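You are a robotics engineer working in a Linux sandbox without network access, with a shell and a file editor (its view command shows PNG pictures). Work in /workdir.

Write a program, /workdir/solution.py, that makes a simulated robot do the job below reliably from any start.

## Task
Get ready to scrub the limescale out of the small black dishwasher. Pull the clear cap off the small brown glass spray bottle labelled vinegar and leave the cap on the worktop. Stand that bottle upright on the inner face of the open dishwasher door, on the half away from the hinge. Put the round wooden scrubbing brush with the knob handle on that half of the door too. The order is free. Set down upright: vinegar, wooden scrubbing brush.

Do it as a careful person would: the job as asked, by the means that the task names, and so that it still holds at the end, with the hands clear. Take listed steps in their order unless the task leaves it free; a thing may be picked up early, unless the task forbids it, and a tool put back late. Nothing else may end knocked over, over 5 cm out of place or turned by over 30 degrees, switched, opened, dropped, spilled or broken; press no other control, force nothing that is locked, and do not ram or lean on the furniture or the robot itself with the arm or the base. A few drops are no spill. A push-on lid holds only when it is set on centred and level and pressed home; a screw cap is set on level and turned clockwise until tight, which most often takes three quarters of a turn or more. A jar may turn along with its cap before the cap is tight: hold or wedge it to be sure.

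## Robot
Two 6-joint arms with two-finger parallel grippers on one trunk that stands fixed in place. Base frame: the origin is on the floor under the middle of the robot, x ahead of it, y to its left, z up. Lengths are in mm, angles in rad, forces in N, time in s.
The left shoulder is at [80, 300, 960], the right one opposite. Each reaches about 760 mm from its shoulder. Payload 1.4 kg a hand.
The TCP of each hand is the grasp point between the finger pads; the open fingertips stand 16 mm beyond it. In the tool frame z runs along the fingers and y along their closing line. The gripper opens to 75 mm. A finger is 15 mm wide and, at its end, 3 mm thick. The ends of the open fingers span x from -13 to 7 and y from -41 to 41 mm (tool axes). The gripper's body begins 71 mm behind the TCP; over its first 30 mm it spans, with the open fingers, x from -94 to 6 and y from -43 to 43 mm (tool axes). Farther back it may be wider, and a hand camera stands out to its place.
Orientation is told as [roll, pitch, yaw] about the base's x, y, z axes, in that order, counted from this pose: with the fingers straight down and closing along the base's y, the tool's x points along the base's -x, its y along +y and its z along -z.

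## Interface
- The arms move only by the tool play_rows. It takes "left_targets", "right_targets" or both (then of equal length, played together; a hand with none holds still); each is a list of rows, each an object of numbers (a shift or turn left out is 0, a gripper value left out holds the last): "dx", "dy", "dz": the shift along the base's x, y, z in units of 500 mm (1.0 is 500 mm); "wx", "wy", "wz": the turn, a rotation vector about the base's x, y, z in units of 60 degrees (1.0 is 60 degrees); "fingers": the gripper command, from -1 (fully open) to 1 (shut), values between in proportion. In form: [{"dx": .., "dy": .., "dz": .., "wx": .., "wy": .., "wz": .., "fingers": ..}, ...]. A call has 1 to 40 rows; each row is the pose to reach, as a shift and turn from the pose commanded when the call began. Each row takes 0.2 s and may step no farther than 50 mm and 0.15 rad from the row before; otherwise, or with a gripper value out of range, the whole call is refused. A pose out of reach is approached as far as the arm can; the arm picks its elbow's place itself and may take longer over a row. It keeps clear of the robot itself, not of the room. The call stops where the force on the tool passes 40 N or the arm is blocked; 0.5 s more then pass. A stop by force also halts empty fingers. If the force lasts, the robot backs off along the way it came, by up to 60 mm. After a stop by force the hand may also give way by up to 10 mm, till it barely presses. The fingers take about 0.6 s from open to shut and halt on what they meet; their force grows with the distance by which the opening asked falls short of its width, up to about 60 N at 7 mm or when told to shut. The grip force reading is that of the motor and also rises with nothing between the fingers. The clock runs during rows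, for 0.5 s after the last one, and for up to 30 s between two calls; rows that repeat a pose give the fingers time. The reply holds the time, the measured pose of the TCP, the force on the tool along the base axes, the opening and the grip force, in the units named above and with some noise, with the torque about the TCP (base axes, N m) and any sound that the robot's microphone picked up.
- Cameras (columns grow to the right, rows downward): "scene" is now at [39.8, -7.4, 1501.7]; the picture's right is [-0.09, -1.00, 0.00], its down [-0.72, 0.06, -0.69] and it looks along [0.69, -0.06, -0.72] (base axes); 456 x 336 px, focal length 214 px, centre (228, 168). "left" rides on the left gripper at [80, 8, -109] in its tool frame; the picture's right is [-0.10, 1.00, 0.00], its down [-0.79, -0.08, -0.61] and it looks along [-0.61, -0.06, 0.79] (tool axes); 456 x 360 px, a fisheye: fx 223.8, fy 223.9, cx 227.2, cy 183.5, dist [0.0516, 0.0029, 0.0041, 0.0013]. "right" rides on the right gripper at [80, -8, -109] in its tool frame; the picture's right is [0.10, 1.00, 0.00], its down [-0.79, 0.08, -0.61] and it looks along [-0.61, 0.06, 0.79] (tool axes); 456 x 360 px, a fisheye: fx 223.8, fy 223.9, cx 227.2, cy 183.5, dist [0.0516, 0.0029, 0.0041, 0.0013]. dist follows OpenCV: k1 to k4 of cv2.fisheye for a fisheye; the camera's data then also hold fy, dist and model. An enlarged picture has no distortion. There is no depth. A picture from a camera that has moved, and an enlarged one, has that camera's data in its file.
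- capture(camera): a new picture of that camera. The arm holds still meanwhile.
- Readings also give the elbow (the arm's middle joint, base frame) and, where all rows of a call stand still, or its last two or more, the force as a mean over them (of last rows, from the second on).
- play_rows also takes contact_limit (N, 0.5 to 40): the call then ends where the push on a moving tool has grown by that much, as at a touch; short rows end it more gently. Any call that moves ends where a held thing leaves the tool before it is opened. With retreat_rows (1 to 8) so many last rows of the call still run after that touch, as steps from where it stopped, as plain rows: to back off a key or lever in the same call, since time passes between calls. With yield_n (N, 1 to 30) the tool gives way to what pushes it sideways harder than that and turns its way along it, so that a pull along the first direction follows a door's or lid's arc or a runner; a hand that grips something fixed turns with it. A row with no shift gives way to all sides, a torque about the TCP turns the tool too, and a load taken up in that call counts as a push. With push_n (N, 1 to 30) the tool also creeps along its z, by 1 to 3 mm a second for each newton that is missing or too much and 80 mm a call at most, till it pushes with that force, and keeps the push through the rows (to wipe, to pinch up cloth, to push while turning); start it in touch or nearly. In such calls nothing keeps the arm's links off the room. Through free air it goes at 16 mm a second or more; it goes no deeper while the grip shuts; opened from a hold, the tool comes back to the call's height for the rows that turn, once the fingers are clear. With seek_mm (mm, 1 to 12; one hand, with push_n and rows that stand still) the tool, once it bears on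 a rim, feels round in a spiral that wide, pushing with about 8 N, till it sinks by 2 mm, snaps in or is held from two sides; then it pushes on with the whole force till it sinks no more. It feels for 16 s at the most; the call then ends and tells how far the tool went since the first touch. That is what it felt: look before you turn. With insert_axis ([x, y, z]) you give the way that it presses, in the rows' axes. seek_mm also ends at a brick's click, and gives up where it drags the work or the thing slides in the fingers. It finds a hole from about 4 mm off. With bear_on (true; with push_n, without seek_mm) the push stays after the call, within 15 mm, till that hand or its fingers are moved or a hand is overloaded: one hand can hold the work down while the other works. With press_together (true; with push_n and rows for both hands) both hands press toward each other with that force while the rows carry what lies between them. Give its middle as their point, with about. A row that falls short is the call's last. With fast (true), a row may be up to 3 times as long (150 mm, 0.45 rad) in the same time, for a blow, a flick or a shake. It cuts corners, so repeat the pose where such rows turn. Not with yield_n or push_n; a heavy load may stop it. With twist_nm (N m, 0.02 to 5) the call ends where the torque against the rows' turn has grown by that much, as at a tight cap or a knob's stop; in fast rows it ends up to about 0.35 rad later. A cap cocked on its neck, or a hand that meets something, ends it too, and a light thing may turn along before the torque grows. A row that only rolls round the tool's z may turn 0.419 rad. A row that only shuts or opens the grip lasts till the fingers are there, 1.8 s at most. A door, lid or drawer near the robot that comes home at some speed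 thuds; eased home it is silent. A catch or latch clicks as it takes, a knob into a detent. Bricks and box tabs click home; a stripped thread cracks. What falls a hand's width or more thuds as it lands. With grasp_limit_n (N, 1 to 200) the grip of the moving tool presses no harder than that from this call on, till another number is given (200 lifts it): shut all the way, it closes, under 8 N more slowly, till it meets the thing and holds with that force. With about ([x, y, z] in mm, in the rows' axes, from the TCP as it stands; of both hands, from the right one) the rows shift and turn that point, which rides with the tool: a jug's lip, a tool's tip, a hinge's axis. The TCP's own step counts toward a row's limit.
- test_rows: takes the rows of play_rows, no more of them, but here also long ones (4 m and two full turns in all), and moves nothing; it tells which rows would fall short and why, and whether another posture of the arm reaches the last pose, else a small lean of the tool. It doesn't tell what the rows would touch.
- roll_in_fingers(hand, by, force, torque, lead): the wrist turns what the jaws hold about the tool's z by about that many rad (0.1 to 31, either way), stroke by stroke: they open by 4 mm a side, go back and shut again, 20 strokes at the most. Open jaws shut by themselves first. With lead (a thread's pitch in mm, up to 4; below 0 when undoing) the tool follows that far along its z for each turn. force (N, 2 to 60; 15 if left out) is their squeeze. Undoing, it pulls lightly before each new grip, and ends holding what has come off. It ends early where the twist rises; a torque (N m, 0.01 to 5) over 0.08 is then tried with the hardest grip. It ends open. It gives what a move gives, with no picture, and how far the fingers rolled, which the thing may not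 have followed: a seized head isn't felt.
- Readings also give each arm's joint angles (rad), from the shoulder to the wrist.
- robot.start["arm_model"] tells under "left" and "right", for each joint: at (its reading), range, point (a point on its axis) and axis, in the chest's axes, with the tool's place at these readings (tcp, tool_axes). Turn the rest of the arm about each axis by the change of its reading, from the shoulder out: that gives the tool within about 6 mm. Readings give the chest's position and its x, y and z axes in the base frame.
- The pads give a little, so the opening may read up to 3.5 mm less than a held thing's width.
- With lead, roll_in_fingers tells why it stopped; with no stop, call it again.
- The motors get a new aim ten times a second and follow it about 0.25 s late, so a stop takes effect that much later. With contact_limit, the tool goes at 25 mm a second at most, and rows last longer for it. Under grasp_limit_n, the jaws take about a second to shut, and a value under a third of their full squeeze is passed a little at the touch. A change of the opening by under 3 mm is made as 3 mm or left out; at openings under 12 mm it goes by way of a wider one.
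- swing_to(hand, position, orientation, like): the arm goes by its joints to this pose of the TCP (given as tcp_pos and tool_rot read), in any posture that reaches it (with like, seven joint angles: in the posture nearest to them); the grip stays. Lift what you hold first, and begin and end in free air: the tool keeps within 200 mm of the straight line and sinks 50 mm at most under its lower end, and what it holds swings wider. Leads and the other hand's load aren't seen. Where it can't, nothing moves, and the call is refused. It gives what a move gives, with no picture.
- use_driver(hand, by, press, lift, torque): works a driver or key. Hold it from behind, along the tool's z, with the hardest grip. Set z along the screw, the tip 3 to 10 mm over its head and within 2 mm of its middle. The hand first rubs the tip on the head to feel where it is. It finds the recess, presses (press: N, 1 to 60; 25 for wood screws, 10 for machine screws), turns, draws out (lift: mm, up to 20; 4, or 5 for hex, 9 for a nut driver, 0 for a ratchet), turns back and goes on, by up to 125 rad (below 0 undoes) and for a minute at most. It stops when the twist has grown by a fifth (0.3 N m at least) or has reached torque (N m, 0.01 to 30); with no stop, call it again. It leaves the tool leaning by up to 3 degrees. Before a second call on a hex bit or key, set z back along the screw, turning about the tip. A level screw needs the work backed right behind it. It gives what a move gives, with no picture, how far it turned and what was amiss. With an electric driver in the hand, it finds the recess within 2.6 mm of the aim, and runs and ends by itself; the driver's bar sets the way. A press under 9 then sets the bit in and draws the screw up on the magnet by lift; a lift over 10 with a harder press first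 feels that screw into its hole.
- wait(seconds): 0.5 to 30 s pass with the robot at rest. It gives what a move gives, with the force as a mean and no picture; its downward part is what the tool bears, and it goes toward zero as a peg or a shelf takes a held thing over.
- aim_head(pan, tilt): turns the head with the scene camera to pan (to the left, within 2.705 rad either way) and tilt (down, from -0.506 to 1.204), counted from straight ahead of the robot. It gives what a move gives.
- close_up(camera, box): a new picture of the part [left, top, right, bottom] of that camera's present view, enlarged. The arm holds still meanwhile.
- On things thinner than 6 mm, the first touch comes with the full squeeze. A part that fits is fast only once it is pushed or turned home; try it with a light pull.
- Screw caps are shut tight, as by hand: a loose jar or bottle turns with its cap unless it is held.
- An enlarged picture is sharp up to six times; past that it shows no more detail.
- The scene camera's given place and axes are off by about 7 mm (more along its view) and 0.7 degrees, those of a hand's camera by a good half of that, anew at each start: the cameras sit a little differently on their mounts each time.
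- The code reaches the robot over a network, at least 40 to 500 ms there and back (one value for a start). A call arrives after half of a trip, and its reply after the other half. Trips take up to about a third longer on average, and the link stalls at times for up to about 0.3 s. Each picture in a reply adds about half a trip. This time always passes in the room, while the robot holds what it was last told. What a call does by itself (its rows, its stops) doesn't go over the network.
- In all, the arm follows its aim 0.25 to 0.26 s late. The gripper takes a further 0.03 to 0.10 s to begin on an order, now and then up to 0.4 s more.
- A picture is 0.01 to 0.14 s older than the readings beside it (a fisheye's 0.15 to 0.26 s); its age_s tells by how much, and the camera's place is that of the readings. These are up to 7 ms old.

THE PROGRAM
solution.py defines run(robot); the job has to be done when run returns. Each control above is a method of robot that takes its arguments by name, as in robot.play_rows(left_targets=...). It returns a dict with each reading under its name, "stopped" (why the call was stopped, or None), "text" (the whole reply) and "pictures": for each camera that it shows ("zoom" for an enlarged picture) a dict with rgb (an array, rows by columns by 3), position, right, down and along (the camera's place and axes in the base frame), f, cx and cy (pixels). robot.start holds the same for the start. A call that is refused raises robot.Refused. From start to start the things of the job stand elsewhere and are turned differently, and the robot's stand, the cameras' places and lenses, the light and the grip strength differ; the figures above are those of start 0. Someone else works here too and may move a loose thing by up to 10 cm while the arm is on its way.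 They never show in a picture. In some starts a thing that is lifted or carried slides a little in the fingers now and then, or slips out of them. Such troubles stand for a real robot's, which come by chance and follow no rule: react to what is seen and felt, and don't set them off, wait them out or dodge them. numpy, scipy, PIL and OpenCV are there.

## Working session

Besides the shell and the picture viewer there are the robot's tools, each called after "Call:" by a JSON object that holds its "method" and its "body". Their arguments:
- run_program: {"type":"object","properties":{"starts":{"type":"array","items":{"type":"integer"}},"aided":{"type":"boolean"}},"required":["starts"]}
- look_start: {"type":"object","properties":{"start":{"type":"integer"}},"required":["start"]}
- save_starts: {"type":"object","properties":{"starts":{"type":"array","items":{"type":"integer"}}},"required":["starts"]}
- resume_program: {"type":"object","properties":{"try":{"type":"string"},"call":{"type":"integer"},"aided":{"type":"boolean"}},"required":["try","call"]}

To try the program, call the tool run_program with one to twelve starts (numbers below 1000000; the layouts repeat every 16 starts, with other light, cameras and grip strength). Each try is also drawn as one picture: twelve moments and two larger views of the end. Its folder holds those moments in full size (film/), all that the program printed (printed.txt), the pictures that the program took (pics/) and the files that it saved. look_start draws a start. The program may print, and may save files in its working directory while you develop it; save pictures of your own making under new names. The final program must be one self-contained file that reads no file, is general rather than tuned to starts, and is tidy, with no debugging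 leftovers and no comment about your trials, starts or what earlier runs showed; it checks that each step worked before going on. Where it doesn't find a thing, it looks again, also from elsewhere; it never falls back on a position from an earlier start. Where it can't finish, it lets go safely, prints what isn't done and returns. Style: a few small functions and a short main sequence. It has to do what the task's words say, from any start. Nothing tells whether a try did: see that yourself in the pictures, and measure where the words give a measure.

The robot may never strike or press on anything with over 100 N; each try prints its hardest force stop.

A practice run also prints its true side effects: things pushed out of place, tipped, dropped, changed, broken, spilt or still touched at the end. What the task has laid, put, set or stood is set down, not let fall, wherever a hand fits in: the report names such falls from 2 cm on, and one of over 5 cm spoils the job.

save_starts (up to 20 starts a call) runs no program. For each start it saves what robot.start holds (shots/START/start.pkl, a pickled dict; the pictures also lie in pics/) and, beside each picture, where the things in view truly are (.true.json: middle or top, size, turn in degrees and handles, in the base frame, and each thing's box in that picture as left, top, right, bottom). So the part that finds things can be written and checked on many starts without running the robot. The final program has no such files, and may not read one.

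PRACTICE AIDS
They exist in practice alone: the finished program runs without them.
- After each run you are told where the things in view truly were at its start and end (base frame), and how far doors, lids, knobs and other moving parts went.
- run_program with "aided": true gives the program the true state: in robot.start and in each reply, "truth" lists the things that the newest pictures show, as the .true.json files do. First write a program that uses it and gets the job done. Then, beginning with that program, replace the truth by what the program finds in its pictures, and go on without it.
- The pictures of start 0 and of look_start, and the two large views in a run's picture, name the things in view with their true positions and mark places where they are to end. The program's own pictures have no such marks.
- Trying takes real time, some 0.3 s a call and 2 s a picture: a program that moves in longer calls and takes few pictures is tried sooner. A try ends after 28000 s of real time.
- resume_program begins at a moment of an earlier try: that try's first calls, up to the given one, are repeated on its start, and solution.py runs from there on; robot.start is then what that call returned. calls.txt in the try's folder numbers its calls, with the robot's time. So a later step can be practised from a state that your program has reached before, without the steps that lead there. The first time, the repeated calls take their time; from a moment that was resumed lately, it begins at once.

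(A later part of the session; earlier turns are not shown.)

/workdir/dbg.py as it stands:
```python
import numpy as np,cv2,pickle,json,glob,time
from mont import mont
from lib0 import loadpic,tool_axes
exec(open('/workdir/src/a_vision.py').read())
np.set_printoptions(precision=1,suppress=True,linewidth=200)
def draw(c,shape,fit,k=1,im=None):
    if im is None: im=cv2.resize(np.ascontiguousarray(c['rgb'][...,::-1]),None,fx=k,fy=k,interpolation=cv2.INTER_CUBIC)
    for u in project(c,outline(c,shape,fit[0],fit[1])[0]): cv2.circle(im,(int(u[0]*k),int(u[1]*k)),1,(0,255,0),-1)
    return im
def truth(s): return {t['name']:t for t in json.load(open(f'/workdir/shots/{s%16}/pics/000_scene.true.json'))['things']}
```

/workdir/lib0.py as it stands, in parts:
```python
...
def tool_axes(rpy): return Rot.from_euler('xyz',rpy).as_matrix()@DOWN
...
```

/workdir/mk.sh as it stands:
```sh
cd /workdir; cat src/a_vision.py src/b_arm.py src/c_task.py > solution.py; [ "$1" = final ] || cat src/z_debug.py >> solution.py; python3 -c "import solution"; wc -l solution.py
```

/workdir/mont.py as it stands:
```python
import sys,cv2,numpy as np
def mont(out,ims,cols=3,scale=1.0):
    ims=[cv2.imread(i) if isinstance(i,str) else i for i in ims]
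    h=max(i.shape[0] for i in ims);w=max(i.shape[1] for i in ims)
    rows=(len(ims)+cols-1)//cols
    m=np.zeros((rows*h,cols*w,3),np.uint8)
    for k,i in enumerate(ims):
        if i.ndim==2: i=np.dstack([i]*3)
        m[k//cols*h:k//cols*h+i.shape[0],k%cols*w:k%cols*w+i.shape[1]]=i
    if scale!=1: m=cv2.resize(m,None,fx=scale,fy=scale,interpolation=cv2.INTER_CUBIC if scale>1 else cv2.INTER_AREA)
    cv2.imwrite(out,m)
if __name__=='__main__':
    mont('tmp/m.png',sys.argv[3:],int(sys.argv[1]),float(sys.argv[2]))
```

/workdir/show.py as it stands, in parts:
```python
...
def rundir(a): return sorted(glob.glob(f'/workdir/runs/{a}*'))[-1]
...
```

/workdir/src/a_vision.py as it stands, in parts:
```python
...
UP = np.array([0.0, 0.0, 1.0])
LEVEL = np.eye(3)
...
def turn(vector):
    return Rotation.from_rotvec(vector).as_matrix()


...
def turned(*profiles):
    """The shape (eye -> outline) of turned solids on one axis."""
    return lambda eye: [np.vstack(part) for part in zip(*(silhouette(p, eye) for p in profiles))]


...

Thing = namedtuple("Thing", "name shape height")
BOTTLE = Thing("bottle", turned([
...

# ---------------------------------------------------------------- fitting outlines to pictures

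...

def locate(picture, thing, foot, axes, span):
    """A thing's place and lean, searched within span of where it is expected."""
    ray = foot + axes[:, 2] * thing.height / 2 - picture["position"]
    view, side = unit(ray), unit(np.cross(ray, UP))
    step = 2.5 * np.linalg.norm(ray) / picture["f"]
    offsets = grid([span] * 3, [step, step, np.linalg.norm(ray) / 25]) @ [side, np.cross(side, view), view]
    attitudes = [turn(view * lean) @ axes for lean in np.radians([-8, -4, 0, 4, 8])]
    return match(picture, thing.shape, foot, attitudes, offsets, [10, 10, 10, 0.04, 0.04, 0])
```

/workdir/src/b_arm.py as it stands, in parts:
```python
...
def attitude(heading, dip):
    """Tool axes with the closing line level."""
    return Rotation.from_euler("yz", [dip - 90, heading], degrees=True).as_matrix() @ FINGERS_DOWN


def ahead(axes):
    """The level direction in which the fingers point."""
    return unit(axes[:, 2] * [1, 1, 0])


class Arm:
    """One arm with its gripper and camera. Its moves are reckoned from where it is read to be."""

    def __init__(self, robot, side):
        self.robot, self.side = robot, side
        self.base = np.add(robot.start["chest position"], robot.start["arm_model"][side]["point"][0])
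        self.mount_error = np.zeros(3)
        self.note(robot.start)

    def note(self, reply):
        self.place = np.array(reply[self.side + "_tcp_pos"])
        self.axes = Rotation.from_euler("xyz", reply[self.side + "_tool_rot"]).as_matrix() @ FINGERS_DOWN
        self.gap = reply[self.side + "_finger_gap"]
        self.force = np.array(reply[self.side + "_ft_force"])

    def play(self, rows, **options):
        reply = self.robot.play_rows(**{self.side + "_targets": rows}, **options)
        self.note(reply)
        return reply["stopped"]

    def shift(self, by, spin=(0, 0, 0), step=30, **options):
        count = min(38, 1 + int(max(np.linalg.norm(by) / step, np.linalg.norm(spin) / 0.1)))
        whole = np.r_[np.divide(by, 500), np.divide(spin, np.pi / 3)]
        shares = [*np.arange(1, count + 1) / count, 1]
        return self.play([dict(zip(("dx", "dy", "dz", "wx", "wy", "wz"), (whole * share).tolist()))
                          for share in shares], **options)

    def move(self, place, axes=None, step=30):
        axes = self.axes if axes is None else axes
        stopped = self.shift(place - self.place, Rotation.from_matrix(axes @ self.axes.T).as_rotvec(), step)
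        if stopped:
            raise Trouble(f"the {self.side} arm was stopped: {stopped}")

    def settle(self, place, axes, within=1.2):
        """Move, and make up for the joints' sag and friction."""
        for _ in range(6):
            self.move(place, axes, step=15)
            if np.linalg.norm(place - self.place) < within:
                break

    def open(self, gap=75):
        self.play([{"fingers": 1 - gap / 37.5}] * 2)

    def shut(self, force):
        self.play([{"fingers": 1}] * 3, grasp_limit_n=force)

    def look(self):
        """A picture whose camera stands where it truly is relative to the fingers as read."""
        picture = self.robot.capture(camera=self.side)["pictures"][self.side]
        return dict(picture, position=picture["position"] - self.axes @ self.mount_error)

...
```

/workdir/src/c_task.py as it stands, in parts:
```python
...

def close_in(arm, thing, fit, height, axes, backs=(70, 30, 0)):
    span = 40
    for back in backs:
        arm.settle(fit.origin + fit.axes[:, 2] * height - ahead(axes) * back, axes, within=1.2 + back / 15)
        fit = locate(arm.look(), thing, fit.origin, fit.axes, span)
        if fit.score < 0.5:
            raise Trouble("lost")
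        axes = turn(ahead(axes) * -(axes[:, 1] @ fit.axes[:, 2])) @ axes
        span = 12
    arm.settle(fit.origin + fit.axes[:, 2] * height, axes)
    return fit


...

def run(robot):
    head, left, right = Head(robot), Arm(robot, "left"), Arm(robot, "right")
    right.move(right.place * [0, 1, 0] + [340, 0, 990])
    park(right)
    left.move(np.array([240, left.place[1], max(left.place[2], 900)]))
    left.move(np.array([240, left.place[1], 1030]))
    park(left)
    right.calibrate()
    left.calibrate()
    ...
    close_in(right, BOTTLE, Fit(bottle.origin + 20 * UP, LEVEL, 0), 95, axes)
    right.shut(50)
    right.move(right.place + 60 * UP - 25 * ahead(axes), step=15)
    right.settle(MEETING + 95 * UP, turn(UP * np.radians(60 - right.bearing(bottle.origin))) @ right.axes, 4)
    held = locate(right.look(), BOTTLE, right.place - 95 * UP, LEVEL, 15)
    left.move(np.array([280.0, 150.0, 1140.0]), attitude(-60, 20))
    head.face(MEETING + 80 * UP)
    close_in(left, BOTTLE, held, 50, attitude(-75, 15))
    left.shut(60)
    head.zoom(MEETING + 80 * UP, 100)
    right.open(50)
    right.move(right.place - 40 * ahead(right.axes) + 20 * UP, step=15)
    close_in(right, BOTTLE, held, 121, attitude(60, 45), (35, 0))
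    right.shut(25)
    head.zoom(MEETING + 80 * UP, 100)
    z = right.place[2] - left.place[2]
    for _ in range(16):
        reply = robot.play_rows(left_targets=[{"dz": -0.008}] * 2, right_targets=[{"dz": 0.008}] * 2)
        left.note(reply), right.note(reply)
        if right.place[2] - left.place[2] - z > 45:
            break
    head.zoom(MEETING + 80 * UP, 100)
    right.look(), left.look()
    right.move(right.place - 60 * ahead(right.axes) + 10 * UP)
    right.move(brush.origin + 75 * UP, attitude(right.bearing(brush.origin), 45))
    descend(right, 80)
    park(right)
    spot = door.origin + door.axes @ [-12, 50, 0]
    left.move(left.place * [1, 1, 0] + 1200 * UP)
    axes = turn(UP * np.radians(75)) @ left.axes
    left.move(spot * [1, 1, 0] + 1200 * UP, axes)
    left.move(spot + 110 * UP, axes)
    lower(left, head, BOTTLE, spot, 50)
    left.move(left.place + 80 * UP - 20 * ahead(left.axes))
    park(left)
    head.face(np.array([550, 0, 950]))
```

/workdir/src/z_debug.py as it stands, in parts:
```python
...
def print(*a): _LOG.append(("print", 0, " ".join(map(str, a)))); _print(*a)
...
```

```bash
cd /workdir; python3 show.py 006 cf 15 200 | sed 's/ lean \[0. 0.\]//'; python3 show.py 006 p 20 200
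```

```text
  FIT 15 BRUSH head [ 604.9 -198.   860. ] d [-35.1  22.    0. ] 0.81 true [600.0, -200.0, 860.0] 0
16 hover R d116,266,-38 p512.8,-216.2,1093.3 r2.3,-71.8,8.0 F-5.0,-1.1,-1.7 g75.0 
  FIT 17 BRUSH head [ 605.  -198.1  860. ] d [-35.   21.9   0. ] 0.81 true [600.0, -200.0, 860.0] 0
18 open R d0,0,0 p514.7,-215.3,1096.3 r2.3,-72.2,8.0 F-1.4,-1.0,-1.0 g60.0 
19 settle R d21,4,-140 p538.7,-210.6,961.1 r-0.1,-72.6,10.6 F0.0,-0.3,2.4 g60.0 
  FIT 20 BRUSH hand [ 600.5 -195.8  858.2] d [ -4.5   2.3 -21.8] lean [ 1.4 -1. ] 0.81 true [600.0, -200.0, 860.0] 0
21 settle R d34,8,-27 p568.4,-202.5,929.5 r2.3,-71.3,8.9 F-4.0,-0.4,0.8 g60.0 
22 settle R d4,-0,5 p573.0,-201.6,934.2 r3.7,-72.1,7.4 F-3.4,-0.7,0.3 g60.0 
  FIT 23 BRUSH hand [ 601.2 -198.4  858.3] d [ 0.7 -2.6  0. ] lean [ 1.2 -1.4] 0.8 true [600.0, -200.0, 860.0] 0
24 settle R d30,1,0 p605.1,-200.3,937.8 r5.9,-72.9,4.7 F-5.0,-0.6,1.3 g60.0 
25 settle R d-2,0,-4 p602.5,-200.2,933.8 r5.8,-71.8,4.8 F-3.4,0.4,0.0 g60.0 
  FIT 26 BRUSH hand [ 601.9 -199.6  858.6] d [ 0.7 -1.3  0.3] lean [ 1.2 -1.5] 0.83 true [600.0, -200.0, 860.0] 0
27 settle R d1,-1,1 p603.2,-200.8,933.6 r5.6,-71.7,5.3 F-4.1,-0.6,-0.1 g60.0 
28 settle R d0,-1,1 p603.6,-201.0,934.5 r5.7,-71.8,5.2 F-1.5,-0.2,1.3 g60.0 
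29 shut R d0,0,0 p603.1,-202.0,933.4 r5.6,-71.5,5.5 F-2.1,0.1,0.8 g29.4 
30 run R d0,0,207 p605.7,-201.7,1129.4 r5.3,-70.5,5.7 F-1.1,-0.4,-2.7 g29.4 
31 run R d-69,333,11 p536.0,128.0,1150.4 r5.8,-71.1,36.6 F-4.8,-4.2,-4.4 g29.4 
  FIT 34 BRUSH head [ 535.   136.2 1071.5] d [-1.   8.2 -2.9] lean [ 2.4 -0.3] 0.46 true [533.0, 130.0, 1073.0] 1
  FIT 35 BRUSH hand [ 533.1  129.5 1075.8] d [-2.9  1.5  1.4] lean [ 2.1 -0.7] 0.8 true [533.0, 130.0, 1073.0] 1
36 settle R d1,-4,0 p537.6,127.3,1136.6 r5.5,-69.9,37.0 F4.0,3.8,1.1 g29.4 
37 settle R d-0,-4,14 p536.1,124.8,1154.6 r5.9,-71.5,36.5 F-1.5,-0.9,-2.0 g29.4 
38 settle R d1,-1,-4 p537.6,124.2,1142.9 r5.7,-70.5,36.6 F4.5,4.5,2.7 g29.4 
39 settle R d-0,-1,8 p536.0,121.5,1162.2 r6.6,-72.3,36.1 F-6.8,-4.8,-5.6 g29.4 
40 settle R d1,2,-12 p536.6,122.8,1151.4 r5.9,-71.0,36.7 F5.7,4.9,3.0 g29.4 
  FIT 41 BRUSH head [ 538.8  134.6 1068. ] d [ 2.2 11.8 -7.4] lean [ 2.2 -1.9] 0.41 true [532.0, 127.0, 1073.0] 1
  FIT 42 BRUSH hand [ 533.6  123.7 1076.3] d [-3.   0.9  0.9] lean [ 2.3 -0.4] 0.81 true [532.0, 127.0, 1073.0] 1
43 settle R d-3,-3,0 p536.9,122.3,1139.5 r5.6,-69.8,36.9 F3.5,3.6,1.4 g29.4 
44 settle R d-3,-2,12 p533.4,120.1,1152.3 r5.8,-71.1,36.8 F5.8,4.4,2.0 g29.4 
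45 descend R d-0,-0,-4 p533.7,119.6,1148.0 r5.8,-71.0,36.8 F5.6,5.0,3.3 g29.4 
46 descend R d-0,-0,-4 p533.7,120.2,1142.6 r5.8,-70.9,36.8 F6.2,5.1,2.7 g29.4 
47 descend R d-0,-0,-4 p533.9,120.0,1139.7 r5.8,-71.0,36.8 F6.0,4.7,2.4 g29.4 
48 descend R d-0,-0,-4 p533.8,119.9,1135.5 r5.8,-71.1,36.8 F6.4,5.5,3.5 g29.4 
49 descend R d-0,-0,-4 p533.6,119.9,1131.3 r5.8,-70.9,36.8 F6.0,4.4,3.0 g29.4 
50 descend R d-0,-0,-4 p533.6,119.8,1126.8 r5.8,-70.9,36.8 F5.3,5.7,2.0 g29.4 
51 descend R d-0,-0,-4 p533.7,119.8,1124.1 r5.8,-71.0,36.8 F5.8,3.9,2.3 g29.4 
52 descend R d-0,-0,-4 p533.1,120.2,1120.4 r5.8,-71.1,36.8 F8.8,6.0,3.7 g29.4 
53 descend R d-0,-0,-4 p533.0,119.6,1116.0 r5.8,-71.0,36.8 F3.4,3.2,1.3 g29.4 
54 descend R d-0,-0,-4 p532.8,119.5,1111.7 r5.8,-71.0,36.8 F0.4,1.1,0.3 g29.4 
55 descend R d-0,-0,-4 p532.8,119.5,1108.3 r5.8,-71.0,36.8 F5.1,4.3,2.5 g29.4 
56 descend R d-0,-0,-4 p533.2,119.7,1104.8 r5.8,-71.1,36.8 F5.5,4.6,1.1 g29.4 
57 descend R d-0,-0,-4 p532.8,119.6,1100.2 r5.8,-71.0,36.8 F5.2,4.8,1.1 g29.4 
58 descend R d-0,-0,-4 p532.9,119.2,1096.3 r5.8,-71.1,36.8 F4.5,4.7,1.3 g29.4 
59 descend R d-0,-0,-4 p533.1,119.3,1092.3 r5.8,-71.1,36.8 F5.2,4.3,2.6 g29.4 
60 descend R d-0,-0,-4 p532.8,119.1,1087.6 r5.8,-71.0,36.8 F3.6,3.9,0.4 g29.4 
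61 descend R d-0,-0,-4 p533.0,119.5,1086.6 r5.9,-71.5,36.7 F5.9,4.4,2.0 g29.4 
62 descend R d-0,-0,-4 p533.8,120.7,1086.6 r6.0,-72.1,36.5 F5.0,4.4,0.9 g29.4 
63 descend R d-0,-0,-4 p534.1,120.6,1086.6 r6.2,-72.7,36.4 F4.4,4.8,2.4 g29.4 
64 descend R d0,0,8 p532.7,119.2,1086.4 r6.0,-71.9,36.6 F-2.2,-0.8,-3.7 g29.4 
65 open R d0,0,0 p532.6,119.4,1089.9 r5.7,-72.0,36.9 F-2.8,-2.0,-2.6 g59.4 
66 descend R d-44,-41,20 p489.1,79.2,1112.5 r5.7,-72.0,36.8 F4.8,3.3,1.6 g59.4 
67 run R d-29,-27,40 p461.7,53.5,1156.5 r5.8,-73.0,36.7 F2.7,3.6,1.6 g59.4 
68 park R d-62,-534,-26 p396.3,-481.5,1129.2 r0.1,-64.6,-27.7 F-4.6,2.2,-5.2 g59.4 
  FIT 71 BOTTLE head [ 761.3 -173.1  860. ] d [121.3  46.9   0. ] 0.84 true [757.0, -175.0, 860.0] 0
72 hover R d276,292,-34 p673.3,-192.9,1102.2 r0.4,-71.1,9.1 F-5.7,-1.4,-2.1 g59.4 
  FIT 73 BOTTLE head [ 761.2 -173.2  860. ] d [121.2  46.8   0. ] 0.83 true [757.0, -175.0, 860.0] 0
74 open R d0,0,0 p673.3,-192.9,1102.1 r0.4,-71.1,9.1 F-7.3,-1.6,-3.3 g55.5 
75 settle R d19,7,-127 p693.4,-185.5,978.0 r0.5,-69.7,10.1 F-0.9,0.0,1.8 g55.5 
  FIT 76 BOTTLE hand [ 761.2 -169.5  858.6] d [  0.1   3.7 -21.4] lean [ 0.3 -2. ] 0.72 true [757.0, -175.0, 860.0] 0
77 settle R d39,7,-24 p731.9,-178.1,951.9 r3.0,-70.3,7.4 F-6.9,-1.0,0.7 g55.5 
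  FIT 78 BOTTLE hand [ 760.  -171.7  858.8] d [-1.2 -2.2  0.3] lean [ 1.  -1.8] 0.76 true [757.0, -175.0, 860.0] 0
79 settle R d30,3,2 p761.6,-172.5,954.2 r5.8,-70.0,5.1 F-10.6,-2.6,-1.4 g55.5 
80 settle R d0,-2,-0 p761.8,-174.5,954.1 r6.1,-69.9,4.7 F-4.9,0.1,-0.1 g55.5 
  FIT 81 BOTTLE hand [ 761.3 -174.8  859. ] d [ 1.3 -3.2  0.2] lean [-0.2 -1.9] 0.8 true [757.0, -175.0, 860.0] 0
82 settle R d-1,-4,-0 p761.0,-177.6,951.8 r6.0,-69.3,4.7 F-5.4,-1.4,-1.0 g55.5 
83 settle R d-0,-0,2 p761.5,-178.0,951.1 r5.9,-69.6,4.7 F6.7,0.8,1.4 g55.5 
84 settle R d-1,-0,3 p759.8,-178.5,944.0 r5.6,-69.1,5.0 F5.8,1.2,-0.2 g55.5 
85 settle R d1,0,10 p760.3,-177.9,947.9 r5.4,-69.3,5.2 F-1.3,-0.5,-2.0 g55.5 
86 settle R d1,-0,6 p761.2,-178.1,950.7 r5.0,-69.8,5.4 F-1.8,-1.3,-2.8 g55.5 
87 settle R d-0,0,3 p761.9,-178.3,956.5 r5.2,-70.2,5.2 F9.4,1.5,-1.3 g55.5 
88 shut R d0,0,0 p762.7,-178.4,958.5 r5.3,-70.5,5.2 F2.3,0.5,-0.7 g21.0 
89 run R d-25,-4,60 p736.5,-183.0,1000.7 r4.8,-67.8,5.7 F7.1,2.1,-1.8 g21.0 
90 settle R d-426,153,114 p310.9,-32.8,1130.0 r7.6,-68.4,52.6 F1.0,-1.8,-3.0 g21.0 
91 settle R d-1,3,-15 p308.2,-30.9,1116.2 r6.5,-67.4,53.9 F1.8,0.1,0.1 g21.0 
  FIT 92 BOTTLE hand [ 301.9  -31.  1019.2] d [-6.3 -0.1 -2. ] lean [3.7 0.5] 0.67 true [304.0, -34.0, 1017.0] 3
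93 run L d-50,-368,-12 p279.6,152.8,1141.4 r-0.8,-70.4,-59.1 F1.2,2.6,1.0 g75.0 
96 settle L d7,-116,-72 p287.9,36.8,1070.6 r-0.2,-74.8,-74.9 F0.7,0.8,2.9 g75.0 
  FIT 97 BOTTLE hand [ 305.4  -41.2 1020.4] d [  3.5 -10.2   1.2] lean [ 1.9 -3.1] 0.6 true [303.0, -34.0, 1016.0] 3
98 settle L d12,-52,-0 p298.1,-13.1,1062.7 r-5.8,-74.2,-70.0 F-1.1,2.3,-1.6 g75.0 
99 settle L d1,-2,8 p300.3,-16.0,1069.8 r-4.0,-75.0,-70.9 F-1.0,2.0,-2.5 g75.0 
  FIT 100 BOTTLE hand [ 303.9  -40.  1021.7] d [-1.6  1.2  1.3] lean [ 2.  -1.7] 0.67 true [303.0, -34.0, 1016.0] 3
101 settle L d5,-26,2 p305.6,-40.5,1073.2 r-4.6,-75.1,-70.4 F-2.9,4.0,-2.5 g75.0 
102 settle L d-0,-1,-2 p305.3,-41.4,1072.4 r-5.4,-75.0,-69.7 F-2.0,2.6,-0.2 g75.0 
  FIT 103 BOTTLE hand [ 303.2  -39.3 1021.1] d [-0.6  0.7 -0.6] lean [2.1 0.4] 0.64 true [303.0, -34.0, 1016.0] 3
104 settle L d-0,2,-1 p306.0,-40.4,1072.5 r-7.1,-75.0,-67.9 F-0.8,0.9,0.2 g75.0 
105 settle L d-1,1,-1 p305.2,-40.5,1073.4 r-8.3,-75.3,-67.2 F-1.1,-0.3,0.5 g75.0 
106 settle L d-0,2,-2 p304.8,-40.3,1071.8 r-8.6,-75.0,-66.9 F-2.0,1.1,0.2 g75.0 
107 settle L d0,1,-1 p305.8,-39.6,1071.7 r-8.7,-75.0,-66.7 F-0.6,-0.4,0.2 g75.0 
108 shut L d0,0,0 p306.8,-38.5,1070.6 r-8.7,-74.8,-66.3 F0.0,-1.1,1.0 g42.3 
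110 open R d0,0,0 p312.6,-31.6,1118.2 r3.2,-68.2,55.9 F1.4,-0.6,-1.2 g49.8 
111 run R d-20,-34,20 p291.8,-60.7,1146.8 r3.4,-70.4,56.9 F-1.4,1.3,-4.5 g50.1 
112 settle R d0,0,-7 p290.2,-62.4,1144.2 r-0.1,-45.8,60.1 F-2.2,-1.5,-3.8 g50.1 
113 settle R d2,2,-4 p292.2,-59.6,1140.0 r0.1,-44.8,60.2 F-1.2,-1.3,-2.9 g50.1 
  FIT 114 BOTTLE hand [ 292.6  -28.8 1005.9] d [ -9.3   2.2 -13.3] lean [12.   7.4] 0.46 true [299.0, -32.0, 1009.0] 4
```

View /workdir/tmp/m.png

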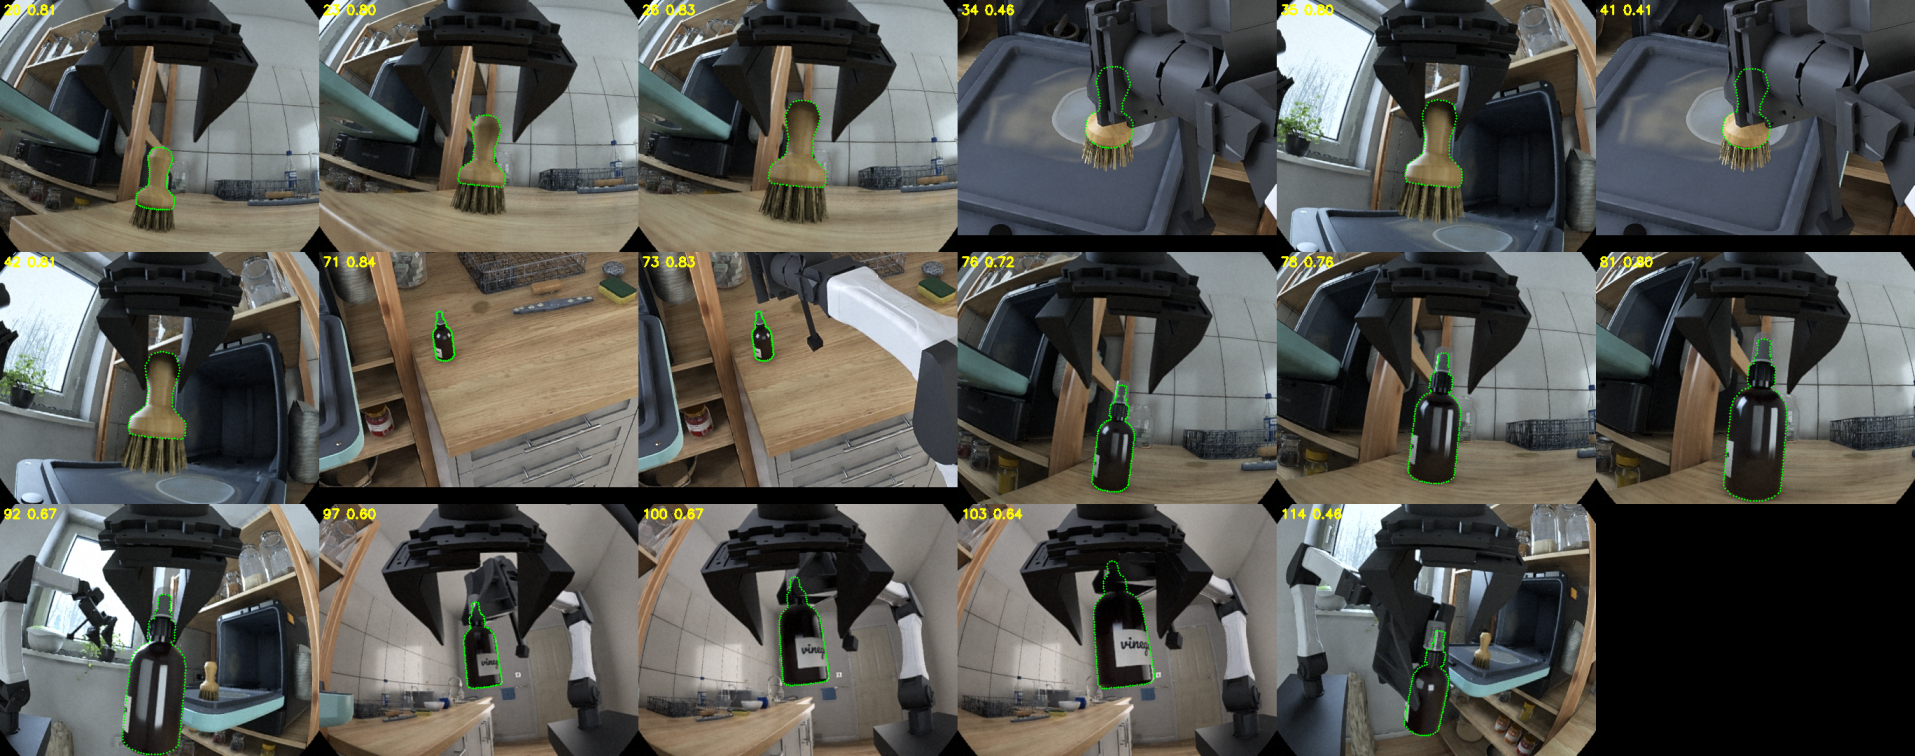

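```bash
cd /workdir; cat > t6.py <<'E'
from show import *
from scipy.spatial.transform import Rotation as Rot
st=pickle.load(open('shots/0/start.pkl','rb'))
def fk(h,q):
    m=st['arm_model'][h]; R=np.eye(3); t=np.array(st['chest position'],float); P=[];A=[]
    for a,p,ax,x in zip(m['at'],np.array(m['point']),np.array(m['axis']),q):
        P.append(R@p+t);A.append(R@ax); r=turn(ax*(x-a)); t=t+R@(p-r@p); R=R@r
    return R@m['tcp']+t,R@np.array(m['tool_axes']).T,np.array(P),np.array(A)
if __name__=='__main__':
  d=rundir('006'); L=pickle.load(open(d+'/log.pkl','rb'))
  np.set_printoptions(precision=3)
  for h in ('right','left'):
    p=np.array(st[h+'_tcp_pos']);R=tool_axes([0,0,0]);D=[]
    for e in L:
        if e[0]=='call' and h+'_targets' in e[3]:
            row=e[3][h+'_targets'][-1]; r=e[4]
            p=p+500*np.array([row.get(k,0) for k in('dx','dy','dz')]); R=turn(np.pi/3*np.array([row.get(k,0) for k in('wx','wy','wz')]))@R
            q=np.array(r[h+'_joint angles']); pm,Rm,P,A=fk(h,q)
            qc=least_squares(lambda x:np.r_[fk(h,x)[0]-p,200*Rot.from_matrix(fk(h,x)[1]@R.T).as_rotvec(),x[2]],q).x
            tau=(A*(np.cross((pm-P)/1000,r[h+'_ft_force'])+r[h+'_ft_torque'])).sum(1)
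            if q[3]>.9: D.append([q-qc,tau])
    print('fk err',pm-r[h+'_tcp_pos'],Rot.from_matrix(Rm@tool_axes(r[h+'_tool_rot']).T).as_rotvec(),'cmd-meas',p-pm)
    D=np.array(D)
    for j in (0,1,3,4,5,6): print(h,j,'K',np.polyfit(D[:,0,j],D[:,1,j],1),'corr %.2f'%np.corrcoef(D[:,0,j],D[:,1,j])[0,1],'lag',np.percentile(D[:,0,j],[5,50,95]))
  f=sorted(glob.glob(d+'/pics/*.png'))
  mont('tmp/m.png',[cv2.imread(f[-1])[::-1,::-1],f[-2]],2,2)
E
python3 t6.py
```

```text
fk err [-0.132  0.037 -0.364] [0.    0.001 0.   ] cmd-meas [0.303 0.24  0.208]
right 0 K [16.893  0.046] corr 0.16 lag [-0.008 -0.     0.001]
right 1 K [10.889  0.093] corr 0.20 lag [-0.014  0.008  0.018]
right 3 K [137.755  -0.497] corr 0.75 lag [-0.007  0.004  0.014]
right 4 K [-23.688   0.037] corr -0.35 lag [-0.013  0.007  0.029]
right 5 K [2.976 0.028] corr 0.12 lag [-0.013 -0.006 -0.   ]
right 6 K [2.157 0.015] corr 0.21 lag [-0.009  0.004  0.006]
fk err [-0.485 -0.072 -0.022] [-0.     0.    -0.001] cmd-meas [-0.953  1.431 -2.145]
left 0 K [61.351  0.149] corr 0.76 lag [-0.007 -0.002  0.005]
left 1 K [-10.279  -0.079] corr -0.13 lag [-0.01  -0.005  0.003]
left 3 K [109.722  -0.206] corr 0.81 lag [-0.005  0.005  0.013]
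left 4 K [28.501  0.323] corr 0.36 lag [-0.013 -0.003  0.004]
left 5 K [-7.916 -0.107] corr -0.31 lag [-0.015 -0.007  0.003]
left 6 K [-5.455 -0.037] corr -0.40 lag [-0.015 -0.012 -0.007]
```

View /workdir/tmp/m.png

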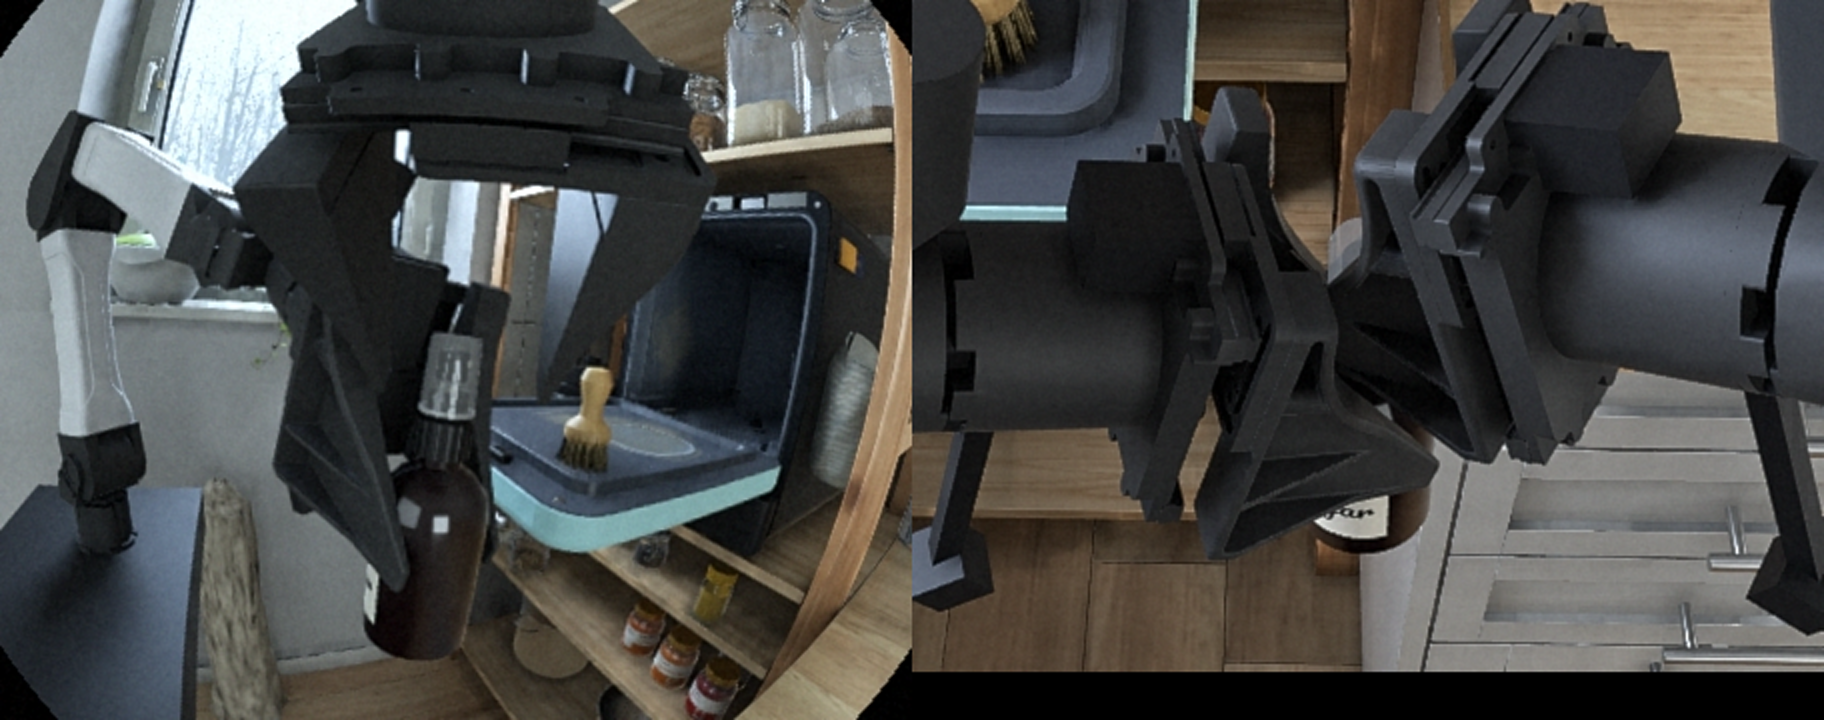

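```bash
cd /workdir; python3 - <<'E'
s=open('src/a_vision.py').read()
a=s.index('Thing = namedtuple'); b=s.index('# ---------------------------------------------------------------- fitting')
s=s[:a]+'''BOTTLE_PROFILE = [(20, 0), (22.5, 3), (22.5, 66), (20.5, 73), (15.5, 79.5), (8.8, 83.5), (8.8, 87.3),
                  (11.5, 87.3), (11.5, 102), (7.3, 104), (7.3, 111.5), (5.7, 112), (5.7, 127)]
CAP_PROFILE = [(10.6, 104), (10.2, 106), (9.4, 131), (8, 133)]
BRUSH_PROFILE = [(21, 24), (22.5, 27.5), (22, 37), (10.7, 48), (10.2, 61), (15.3, 81.5), (12, 91.5), (7, 94)]

Thing = namedtuple("Thing", "name shape height")
BOTTLE = Thing("bottle", turned(BOTTLE_PROFILE), 133)
CAPPED = Thing("capped bottle", turned(BOTTLE_PROFILE[:9], CAP_PROFILE, CAP_PROFILE), 133)
BRUSH = Thing("brush", turned(BRUSH_PROFILE), 94)
CAP = Thing("cap", turned([(r, h - 104) for r, h in CAP_PROFILE]), 29)


'''+s[b:]
s=s.replace('def locate(picture, thing, foot, axes, span):','def locate(picture, thing, foot, axes, span, lean=8):')
s=s.replace('''[turn(view * lean) @ axes for lean in np.radians([-8, -4, 0, 4, 8])]''','''[turn(view * angle) @ axes for angle in np.radians(np.arange(-lean, lean + 1, 4))]''')
s=s.replace('[10, 10, 10, 0.04, 0.04, 0])','[10, 10, 10, 0.005 * lean, 0.005 * lean, 0])')
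open('src/a_vision.py','w').write(s)

s=open('src/b_arm.py').read()
s=s.replace('''        self.base = np.add(robot.start["chest position"], robot.start["arm_model"][side]["point"][0])
''','''        self.model = {key: np.array(value) for key, value in robot.start["arm_model"][side].items()}
        self.base = self.model["point"][0] + robot.start["chest position"]
''')
s=s.replace('''        self.force = np.array(reply[self.side + "_ft_force"])
''','''        self.joints = np.array(reply[self.side + "_joint angles"])

    def chain(self, joints):
        """For these joint angles: the tool's place and axes, and each joint's lever to the tool and axis."""
        spin, shift, points, axes = LEVEL, np.zeros(3), [], []
        for point, axis, angle in zip(self.model["point"], self.model["axis"], joints - self.model["at"]):
            points.append(spin @ point + shift)
            axes.append(spin @ axis)
            spin = spin @ turn(axis * angle)
            shift = points[-1] - spin @ point
        place = spin @ self.model["tcp"] + shift
        return place, spin @ self.model["tool_axes"].T, place - points, np.array(axes)

    def strained(self, joints, force):
        """The pose to command so that the soft joints, held at these angles, exert just this force."""
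        levers, axes = self.chain(joints)[2:]
        return self.chain(joints + np.cross(axes, levers / 1000) @ force / JOINT_STIFFNESS)[:2]
''')
s=s.replace('''        whole = np.r_[np.divide(by, 500), np.divide(spin, np.pi / 3)]
        shares = [*np.arange(1, count + 1) / count, 1]
        return self.play([dict(zip(("dx", "dy", "dz", "wx", "wy", "wz"), (whole * share).tolist()))
                          for share in shares], **options)
''','''        return self.play(ramp(by, spin, count), **options)
''')
s=s.replace('''class Arm:''','''def between(axes, other):
    return Rotation.from_matrix(other @ axes.T).as_rotvec()


def ramp(shift, spin, count):
    """Rows that make this shift and turn in count even steps, then rest."""
    whole = np.r_[np.divide(shift, 500), np.divide(spin, np.pi / 3)]
    return [dict(zip(("dx", "dy", "dz", "wx", "wy", "wz"), (whole * share).tolist()))
            for share in [*np.arange(1, count + 1) / count, 1]]


JOINT_STIFFNESS = np.array([80, 80, 80, 80, 10, 10, 10])  # N m per rad


class Arm:''')
a=s.index('    def settle'); b=s.index('    def open')
s=s[:a]+'''    def settle(self, place, axes, within=1.2):
        """Move, and make up for the joints' sag and friction; the last bit by turning the wrist alone."""
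        for _ in range(3):
            if np.linalg.norm(place - self.place) > 7 or np.linalg.norm(between(self.axes, axes)) > 0.05:
                self.move(place, axes, step=15)
        for _ in range(6):
            lever = self.chain(self.joints)[2][4]
            spin = np.cross(lever, place - self.place) / (lever @ lever)
            if np.linalg.norm(np.cross(spin, lever)) > within:
                self.shift(np.cross(spin, lever), spin)

'''+s[b:]
open('src/b_arm.py','w').write(s)

s=open('src/c_task.py').read()
s=s.replace('backs=(70, 30, 0)):\n    span = 40','backs=(70, 30, 0), span=40, lean=8):').replace('fit.origin, fit.axes, span)','fit.origin, fit.axes, span, lean)')
a=s.index('    left.shut(60)'); b=s.index('    right.look(), left.look()')
s=s[:a]+'''    left.shut(60)
    held = locate(right.look(), BOTTLE, held.origin, held.axes, 12)
    pose = left.place, left.axes
    right.open(50)
    right.move(right.place - 40 * ahead(right.axes) + 20 * UP, step=15)
    left.move(*pose)
    left.settle(*pose)
    held = close_in(right, CAPPED, held, 121, held.axes @ attitude(60, 45), (35, 0), 15, 0)
    right.shut(25)
    pull(robot, left, right, held.axes[:, 2])
'''+s[b:]
s=s.replace('''def run(robot):''','''def pull(robot, left, right, axis):
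    pulls = [(left, left.joints, -axis), (right, right.joints, axis)]
    apart = (right.place - left.place) @ axis
    for force in range(1, 34, 1):
        rows = {}
        for arm, joints, way in pulls:
            (place, axes), (next_place, next_axes) = (arm.strained(joints, way * f) for f in (force - 1, force))
            rows[arm.side + "_targets"] = ramp(next_place - place, between(axes, next_axes), 1)
        reply = robot.play_rows(**rows)
        left.note(reply), right.note(reply)
        if (right.place - left.place) @ axis - apart > 50:
            break


def run(robot):''')
s=s.replace('''    right.move(brush.origin + 75''','''    left.move(*pose)
    right.move(brush.origin + 75''')
s=s.replace('axes = turn(UP * np.radians(75)) @ left.axes','axes = turn(UP * np.radians(75)) @ pose[1]')
open('src/c_task.py','w').write(s)
s=open('show.py').read()
s=s.replace("NAMES={","NAMES={'CAPPED':'vinegar mister',")
open('show.py','w').write(s)
E
sh mk.sh
```

```text
503 solution.py
```

Call:
{"method": "run_program", "body": {"starts": [0], "aided": true}}

```text
start 0: the program crashed; ended at 135 s after 116 calls; force stops 0; side effects: mister is still touched; picture: runs/007_start0/film.png
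truly, at the start (base frame, mm): vinegar mister middle [757.0, -175.0, 915.0], turned -176.0 degrees; open dishwasher door top [555.0, 201.0, 1008.0], turned 0.0 degrees; wooden scrubbing brush middle [600.0, -200.0, 907.0], turned 0.0 degrees; dishwasher door middle [631.0, 200.0, 987.0], turned to 89.0 degrees (shut 0.0, open 89.0); vinegar mister cap middle [757.0, -175.0, 978.0], turned -176.0 degrees
truly, at the end (base frame, mm): vinegar mister middle [306.0, -36.0, 1081.0], turned -126.0 degrees; open dishwasher door top [555.0, 201.0, 1008.0], turned 0.0 degrees; wooden scrubbing brush middle [547.0, 134.0, 1055.0], turned 29.0 degrees; vinegar mister button middle [310.0, -33.0, 1147.0], slid to -0.0 (shut 0.0, open 4.0); vinegar mister cap middle [310.0, -33.0, 1143.0], turned -126.0 degrees; dishwasher door middle [631.0, 201.0, 987.0], turned to 89.0 degrees (shut 0.0, open 89.0)
truly, parts that move: dishwasher door turns from 0 (shut) to 89 (open) degrees: 89 at the start, 89 to 89 on the way, 89 at the end; vinegar mister button slides from 0 (shut) to 4 (open) mm: -0 at the start, -0 to -0 on the way, -0 at the end; top kitchen unit drawer slides from 0 (shut) to 655 (open) mm: 0 at the start, 0 to 0 on the way, 0 at the end; start key slides from 0 (shut) to 2 (open) mm: -0 at the start, -0 to -0 on the way, -0 at the end; power key slides from 0 (shut) to 2 (open) mm: -0 at the start, -0 to -0 on the way, -0 at the end; second kitchen unit drawer slides from 0 (shut) to 655 (open) mm: 0 at the start, 0 to 0 on the way, 0 at the end; sign slider slides from 0 (shut) to 58 (open) mm: 0 at the start, 0 to 0 on the way, 0 at the end; tub light button slides from 0 (shut) to 2 (open) mm: -0 at the start, -0 to -0 on the way, -0 at the end
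Traceback (most recent call last):
  File "solution.py", line 502, in run
    try: _run(_Spy(robot))
         ~~~~^^^^^^^^^^^^^
  File "solution.py", line 461, in run
    held = close_in(right, CAPPED, held, 121, held.axes @ attitude(60, 45), (35, 0), 15, 0)
  File "solution.py", line 377, in close_in
    raise Trouble("lost")
<run_path>.Trouble: lost
```

```bash
cd /workdir; python3 show.py 007 cf 60 300 | grep -v ' settle' | awk '/shut L/{p=1} p' | cut -c1-190 | head -75
```

```text
106 shut L d0,0,0 p307.8,-40.1,1079.3 r-5.7,-73.9,-69.3 F-1.1,1.6,-0.5 g42.3 
  FIT 107 BOTTLE hand [ 302.3  -34.2 1028.6] d [-1.2 -1.4 -0.5] lean [3.6 2.1] 0.45 true [304.0, -34.0, 1026.0] 4
108 open R d0,0,0 p316.6,-37.2,1120.6 r0.1,-65.4,57.2 F2.2,-1.1,-0.2 g50.1 
109 run R d-22,-34,20 p290.9,-60.2,1150.3 r1.6,-67.9,57.8 F-1.3,1.4,-1.8 g50.1 
110 run L d0,0,0 p305.7,-39.0,1075.7 r-7.2,-72.9,-68.1 F-1.2,1.4,0.1 g42.3 
  FIT 116 CAPPED hand [ 302.3  -39.1 1024.8] d [-0.1 -4.9 -3.8] lean [3.6 2.1] 0.49 true [306.0, -36.0, 1023.0] 4
```

```bash
cd /workdir; python3 show.py 007 cf 73 116 | cut -c1-150; python3 show.py 007 p 104 116; python3 mont.py 1 1.3 tmp/m.png
```

```text
  FIT 73 BOTTLE hand [ 760.7 -169.1  858.8] d [ -0.6   4.4 -21.2] lean [ 0.6 -1.8] 0.7 true [757.0, -175.0, 860.0] 0
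74 settle R d38,7,-26 p731.5,-177.6,949.0 r4.3,-69.8,6.3 F-13.7,-2.4,-0.4 g54.6 
75 settle R d2,0,4 p733.4,-177.0,952.6 r4.7,-70.3,5.9 F-12.0,-2.3,-0.4 g54.6 
  FIT 76 BOTTLE hand [ 762.6 -173.   858.9] d [ 2.  -3.9  0.2] lean [-0.3 -1.8] 0.74 true [757.0, -175.0, 860.0] 0
77 settle R d29,1,1 p762.2,-173.1,956.5 r5.2,-70.6,5.3 F-9.2,-0.9,-0.6 g54.6 
78 settle R d-1,-3,-2 p762.4,-175.8,956.1 r5.1,-70.4,5.2 F-3.7,-0.9,0.9 g54.6 
79 settle R d-1,-0,-2 p760.7,-175.9,953.3 r4.8,-69.3,5.5 F4.8,1.7,1.6 g54.6 
80 settle R d1,-0,1 p761.6,-176.5,952.4 r4.8,-69.7,5.3 F1.4,1.1,1.6 g54.6 
81 settle R d1,0,1 p761.6,-176.3,952.2 r4.8,-69.7,5.4 F-4.8,-1.2,-0.3 g54.6 
82 settle R d1,0,2 p761.9,-176.5,952.6 r4.8,-69.8,5.3 F-6.7,0.1,-0.5 g54.6 
83 settle R d1,1,1 p763.6,-176.2,956.7 r5.0,-70.4,5.2 F2.1,0.7,1.3 g54.6 
  FIT 84 BOTTLE hand [ 762.4 -174.8  859.4] d [-0.2 -1.8  0.5] lean [-0.9 -1.9] 0.75 true [757.0, -175.0, 860.0] 0
85 settle R d-1,-2,-3 p763.3,-176.9,955.9 r4.9,-70.2,5.2 F-1.7,0.2,-0.1 g54.6 
86 settle R d-1,-1,-2 p762.2,-177.9,953.0 r4.5,-69.6,5.3 F-10.8,0.1,-0.4 g54.6 
87 shut R d0,0,0 p761.4,-178.1,951.4 r4.4,-69.2,5.5 F-6.4,-0.8,0.0 g21.3 
88 run R d-25,-4,60 p733.7,-183.2,975.1 r3.6,-64.8,6.2 F7.3,1.3,-0.9 g21.3 
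89 settle R d-424,153,140 p312.0,-32.8,1126.0 r6.3,-65.1,53.2 F1.3,-0.2,-4.0 g21.3 
90 settle R d-2,3,-11 p308.7,-31.1,1120.8 r4.7,-65.3,55.1 F1.5,0.3,0.4 g21.3 
  FIT 91 BOTTLE hand [ 303.5  -32.8 1029. ] d [-5.2 -1.7  3.2] lean [3.3 1.3] 0.65 true [305.0, -34.0, 1027.0] 4
92 run L d-50,-369,-12 p278.9,152.3,1141.1 r-0.3,-70.2,-59.4 F0.3,1.7,1.2 g75.0 
95 settle L d9,-116,-62 p288.8,36.0,1080.0 r-1.0,-75.0,-74.4 F0.6,1.3,2.7 g75.0 
  FIT 96 BOTTLE hand [ 306.3  -39.9 1031.6] d [ 2.8 -7.1  2.6] lean [ 2.8 -2.9] 0.58 true [305.0, -34.0, 1026.0] 4
97 settle L d12,-49,1 p300.2,-10.7,1074.1 r-7.8,-74.0,-67.7 F-1.9,1.9,-1.5 g75.0 
98 settle L d1,-3,7 p301.5,-13.9,1081.6 r-8.6,-75.0,-66.5 F-2.0,3.2,-2.0 g75.0 
  FIT 99 BOTTLE hand [ 305.1  -39.5 1032.2] d [-1.2  0.4  0.6] lean [ 2.5 -2.1] 0.59 true [305.0, -34.0, 1026.0] 4
100 settle L d6,-27,1 p307.2,-42.0,1083.2 r-6.5,-75.0,-68.8 F-1.4,1.7,-1.4 g75.0 
101 settle L d0,1,-1 p307.6,-41.9,1083.5 r-6.3,-75.1,-68.9 F-1.2,1.4,-0.3 g75.0 
102 settle L d-0,1,-1 p307.3,-42.1,1083.7 r-6.3,-75.0,-68.9 F-2.1,2.4,-1.6 g75.0 
103 settle L d-0,1,-2 p307.5,-42.0,1083.0 r-6.2,-74.7,-69.0 F-1.4,1.3,-1.0 g75.0 
  FIT 104 BOTTLE hand [ 305.1  -41.  1031.6] d [ 0.  -1.5 -0.6] lean [1.7 2.9] 0.63 true [305.0, -34.0, 1026.0] 4
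105 settle L d0,2,-3 p307.3,-40.6,1080.2 r-5.7,-74.1,-69.4 F-1.3,1.4,-1.1 g75.0 
106 shut L d0,0,0 p307.8,-40.1,1079.3 r-5.7,-73.9,-69.3 F-1.1,1.6,-0.5 g42.3 
  FIT 107 BOTTLE hand [ 302.3  -34.2 1028.6] d [-1.2 -1.4 -0.5] lean [3.6 2.1] 0.45 true [304.0, -34.0, 1026.0] 4
108 open R d0,0,0 p316.6,-37.2,1120.6 r0.1,-65.4,57.2 F2.2,-1.1,-0.2 g50.1 
109 run R d-22,-34,20 p290.9,-60.2,1150.3 r1.6,-67.9,57.8 F-1.3,1.4,-1.8 g50.1 
110 run L d0,0,0 p305.7,-39.0,1075.7 r-7.2,-72.9,-68.1 F-1.2,1.4,0.1 g42.3 
111 settle L d2,-1,4 p307.4,-38.8,1074.2 r-7.6,-72.7,-67.0 F0.1,1.1,0.1 g42.3 
112 settle L d1,-2,4 p308.6,-40.1,1075.5 r-7.7,-73.1,-66.9 F-0.9,-0.4,-0.8 g42.3 
113 settle L d-0,-2,3 p309.5,-41.5,1077.4 r-8.0,-73.8,-66.6 F-1.4,2.5,-1.4 g42.3 
114 settle L d-1,-1,1 p309.1,-41.9,1077.7 r-8.1,-73.8,-66.5 F-0.8,0.1,0.8 g42.3 
115 settle R d3,-1,-1 p291.4,-63.3,1152.7 r2.9,-42.2,58.0 F-1.2,-2.1,-4.6 g50.1 
  FIT 116 CAPPED hand [ 302.3  -39.1 1024.8] d [-0.1 -4.9 -3.8] lean [3.6 2.1] 0.49 true [306.0, -36.0, 1023.0] 4
```

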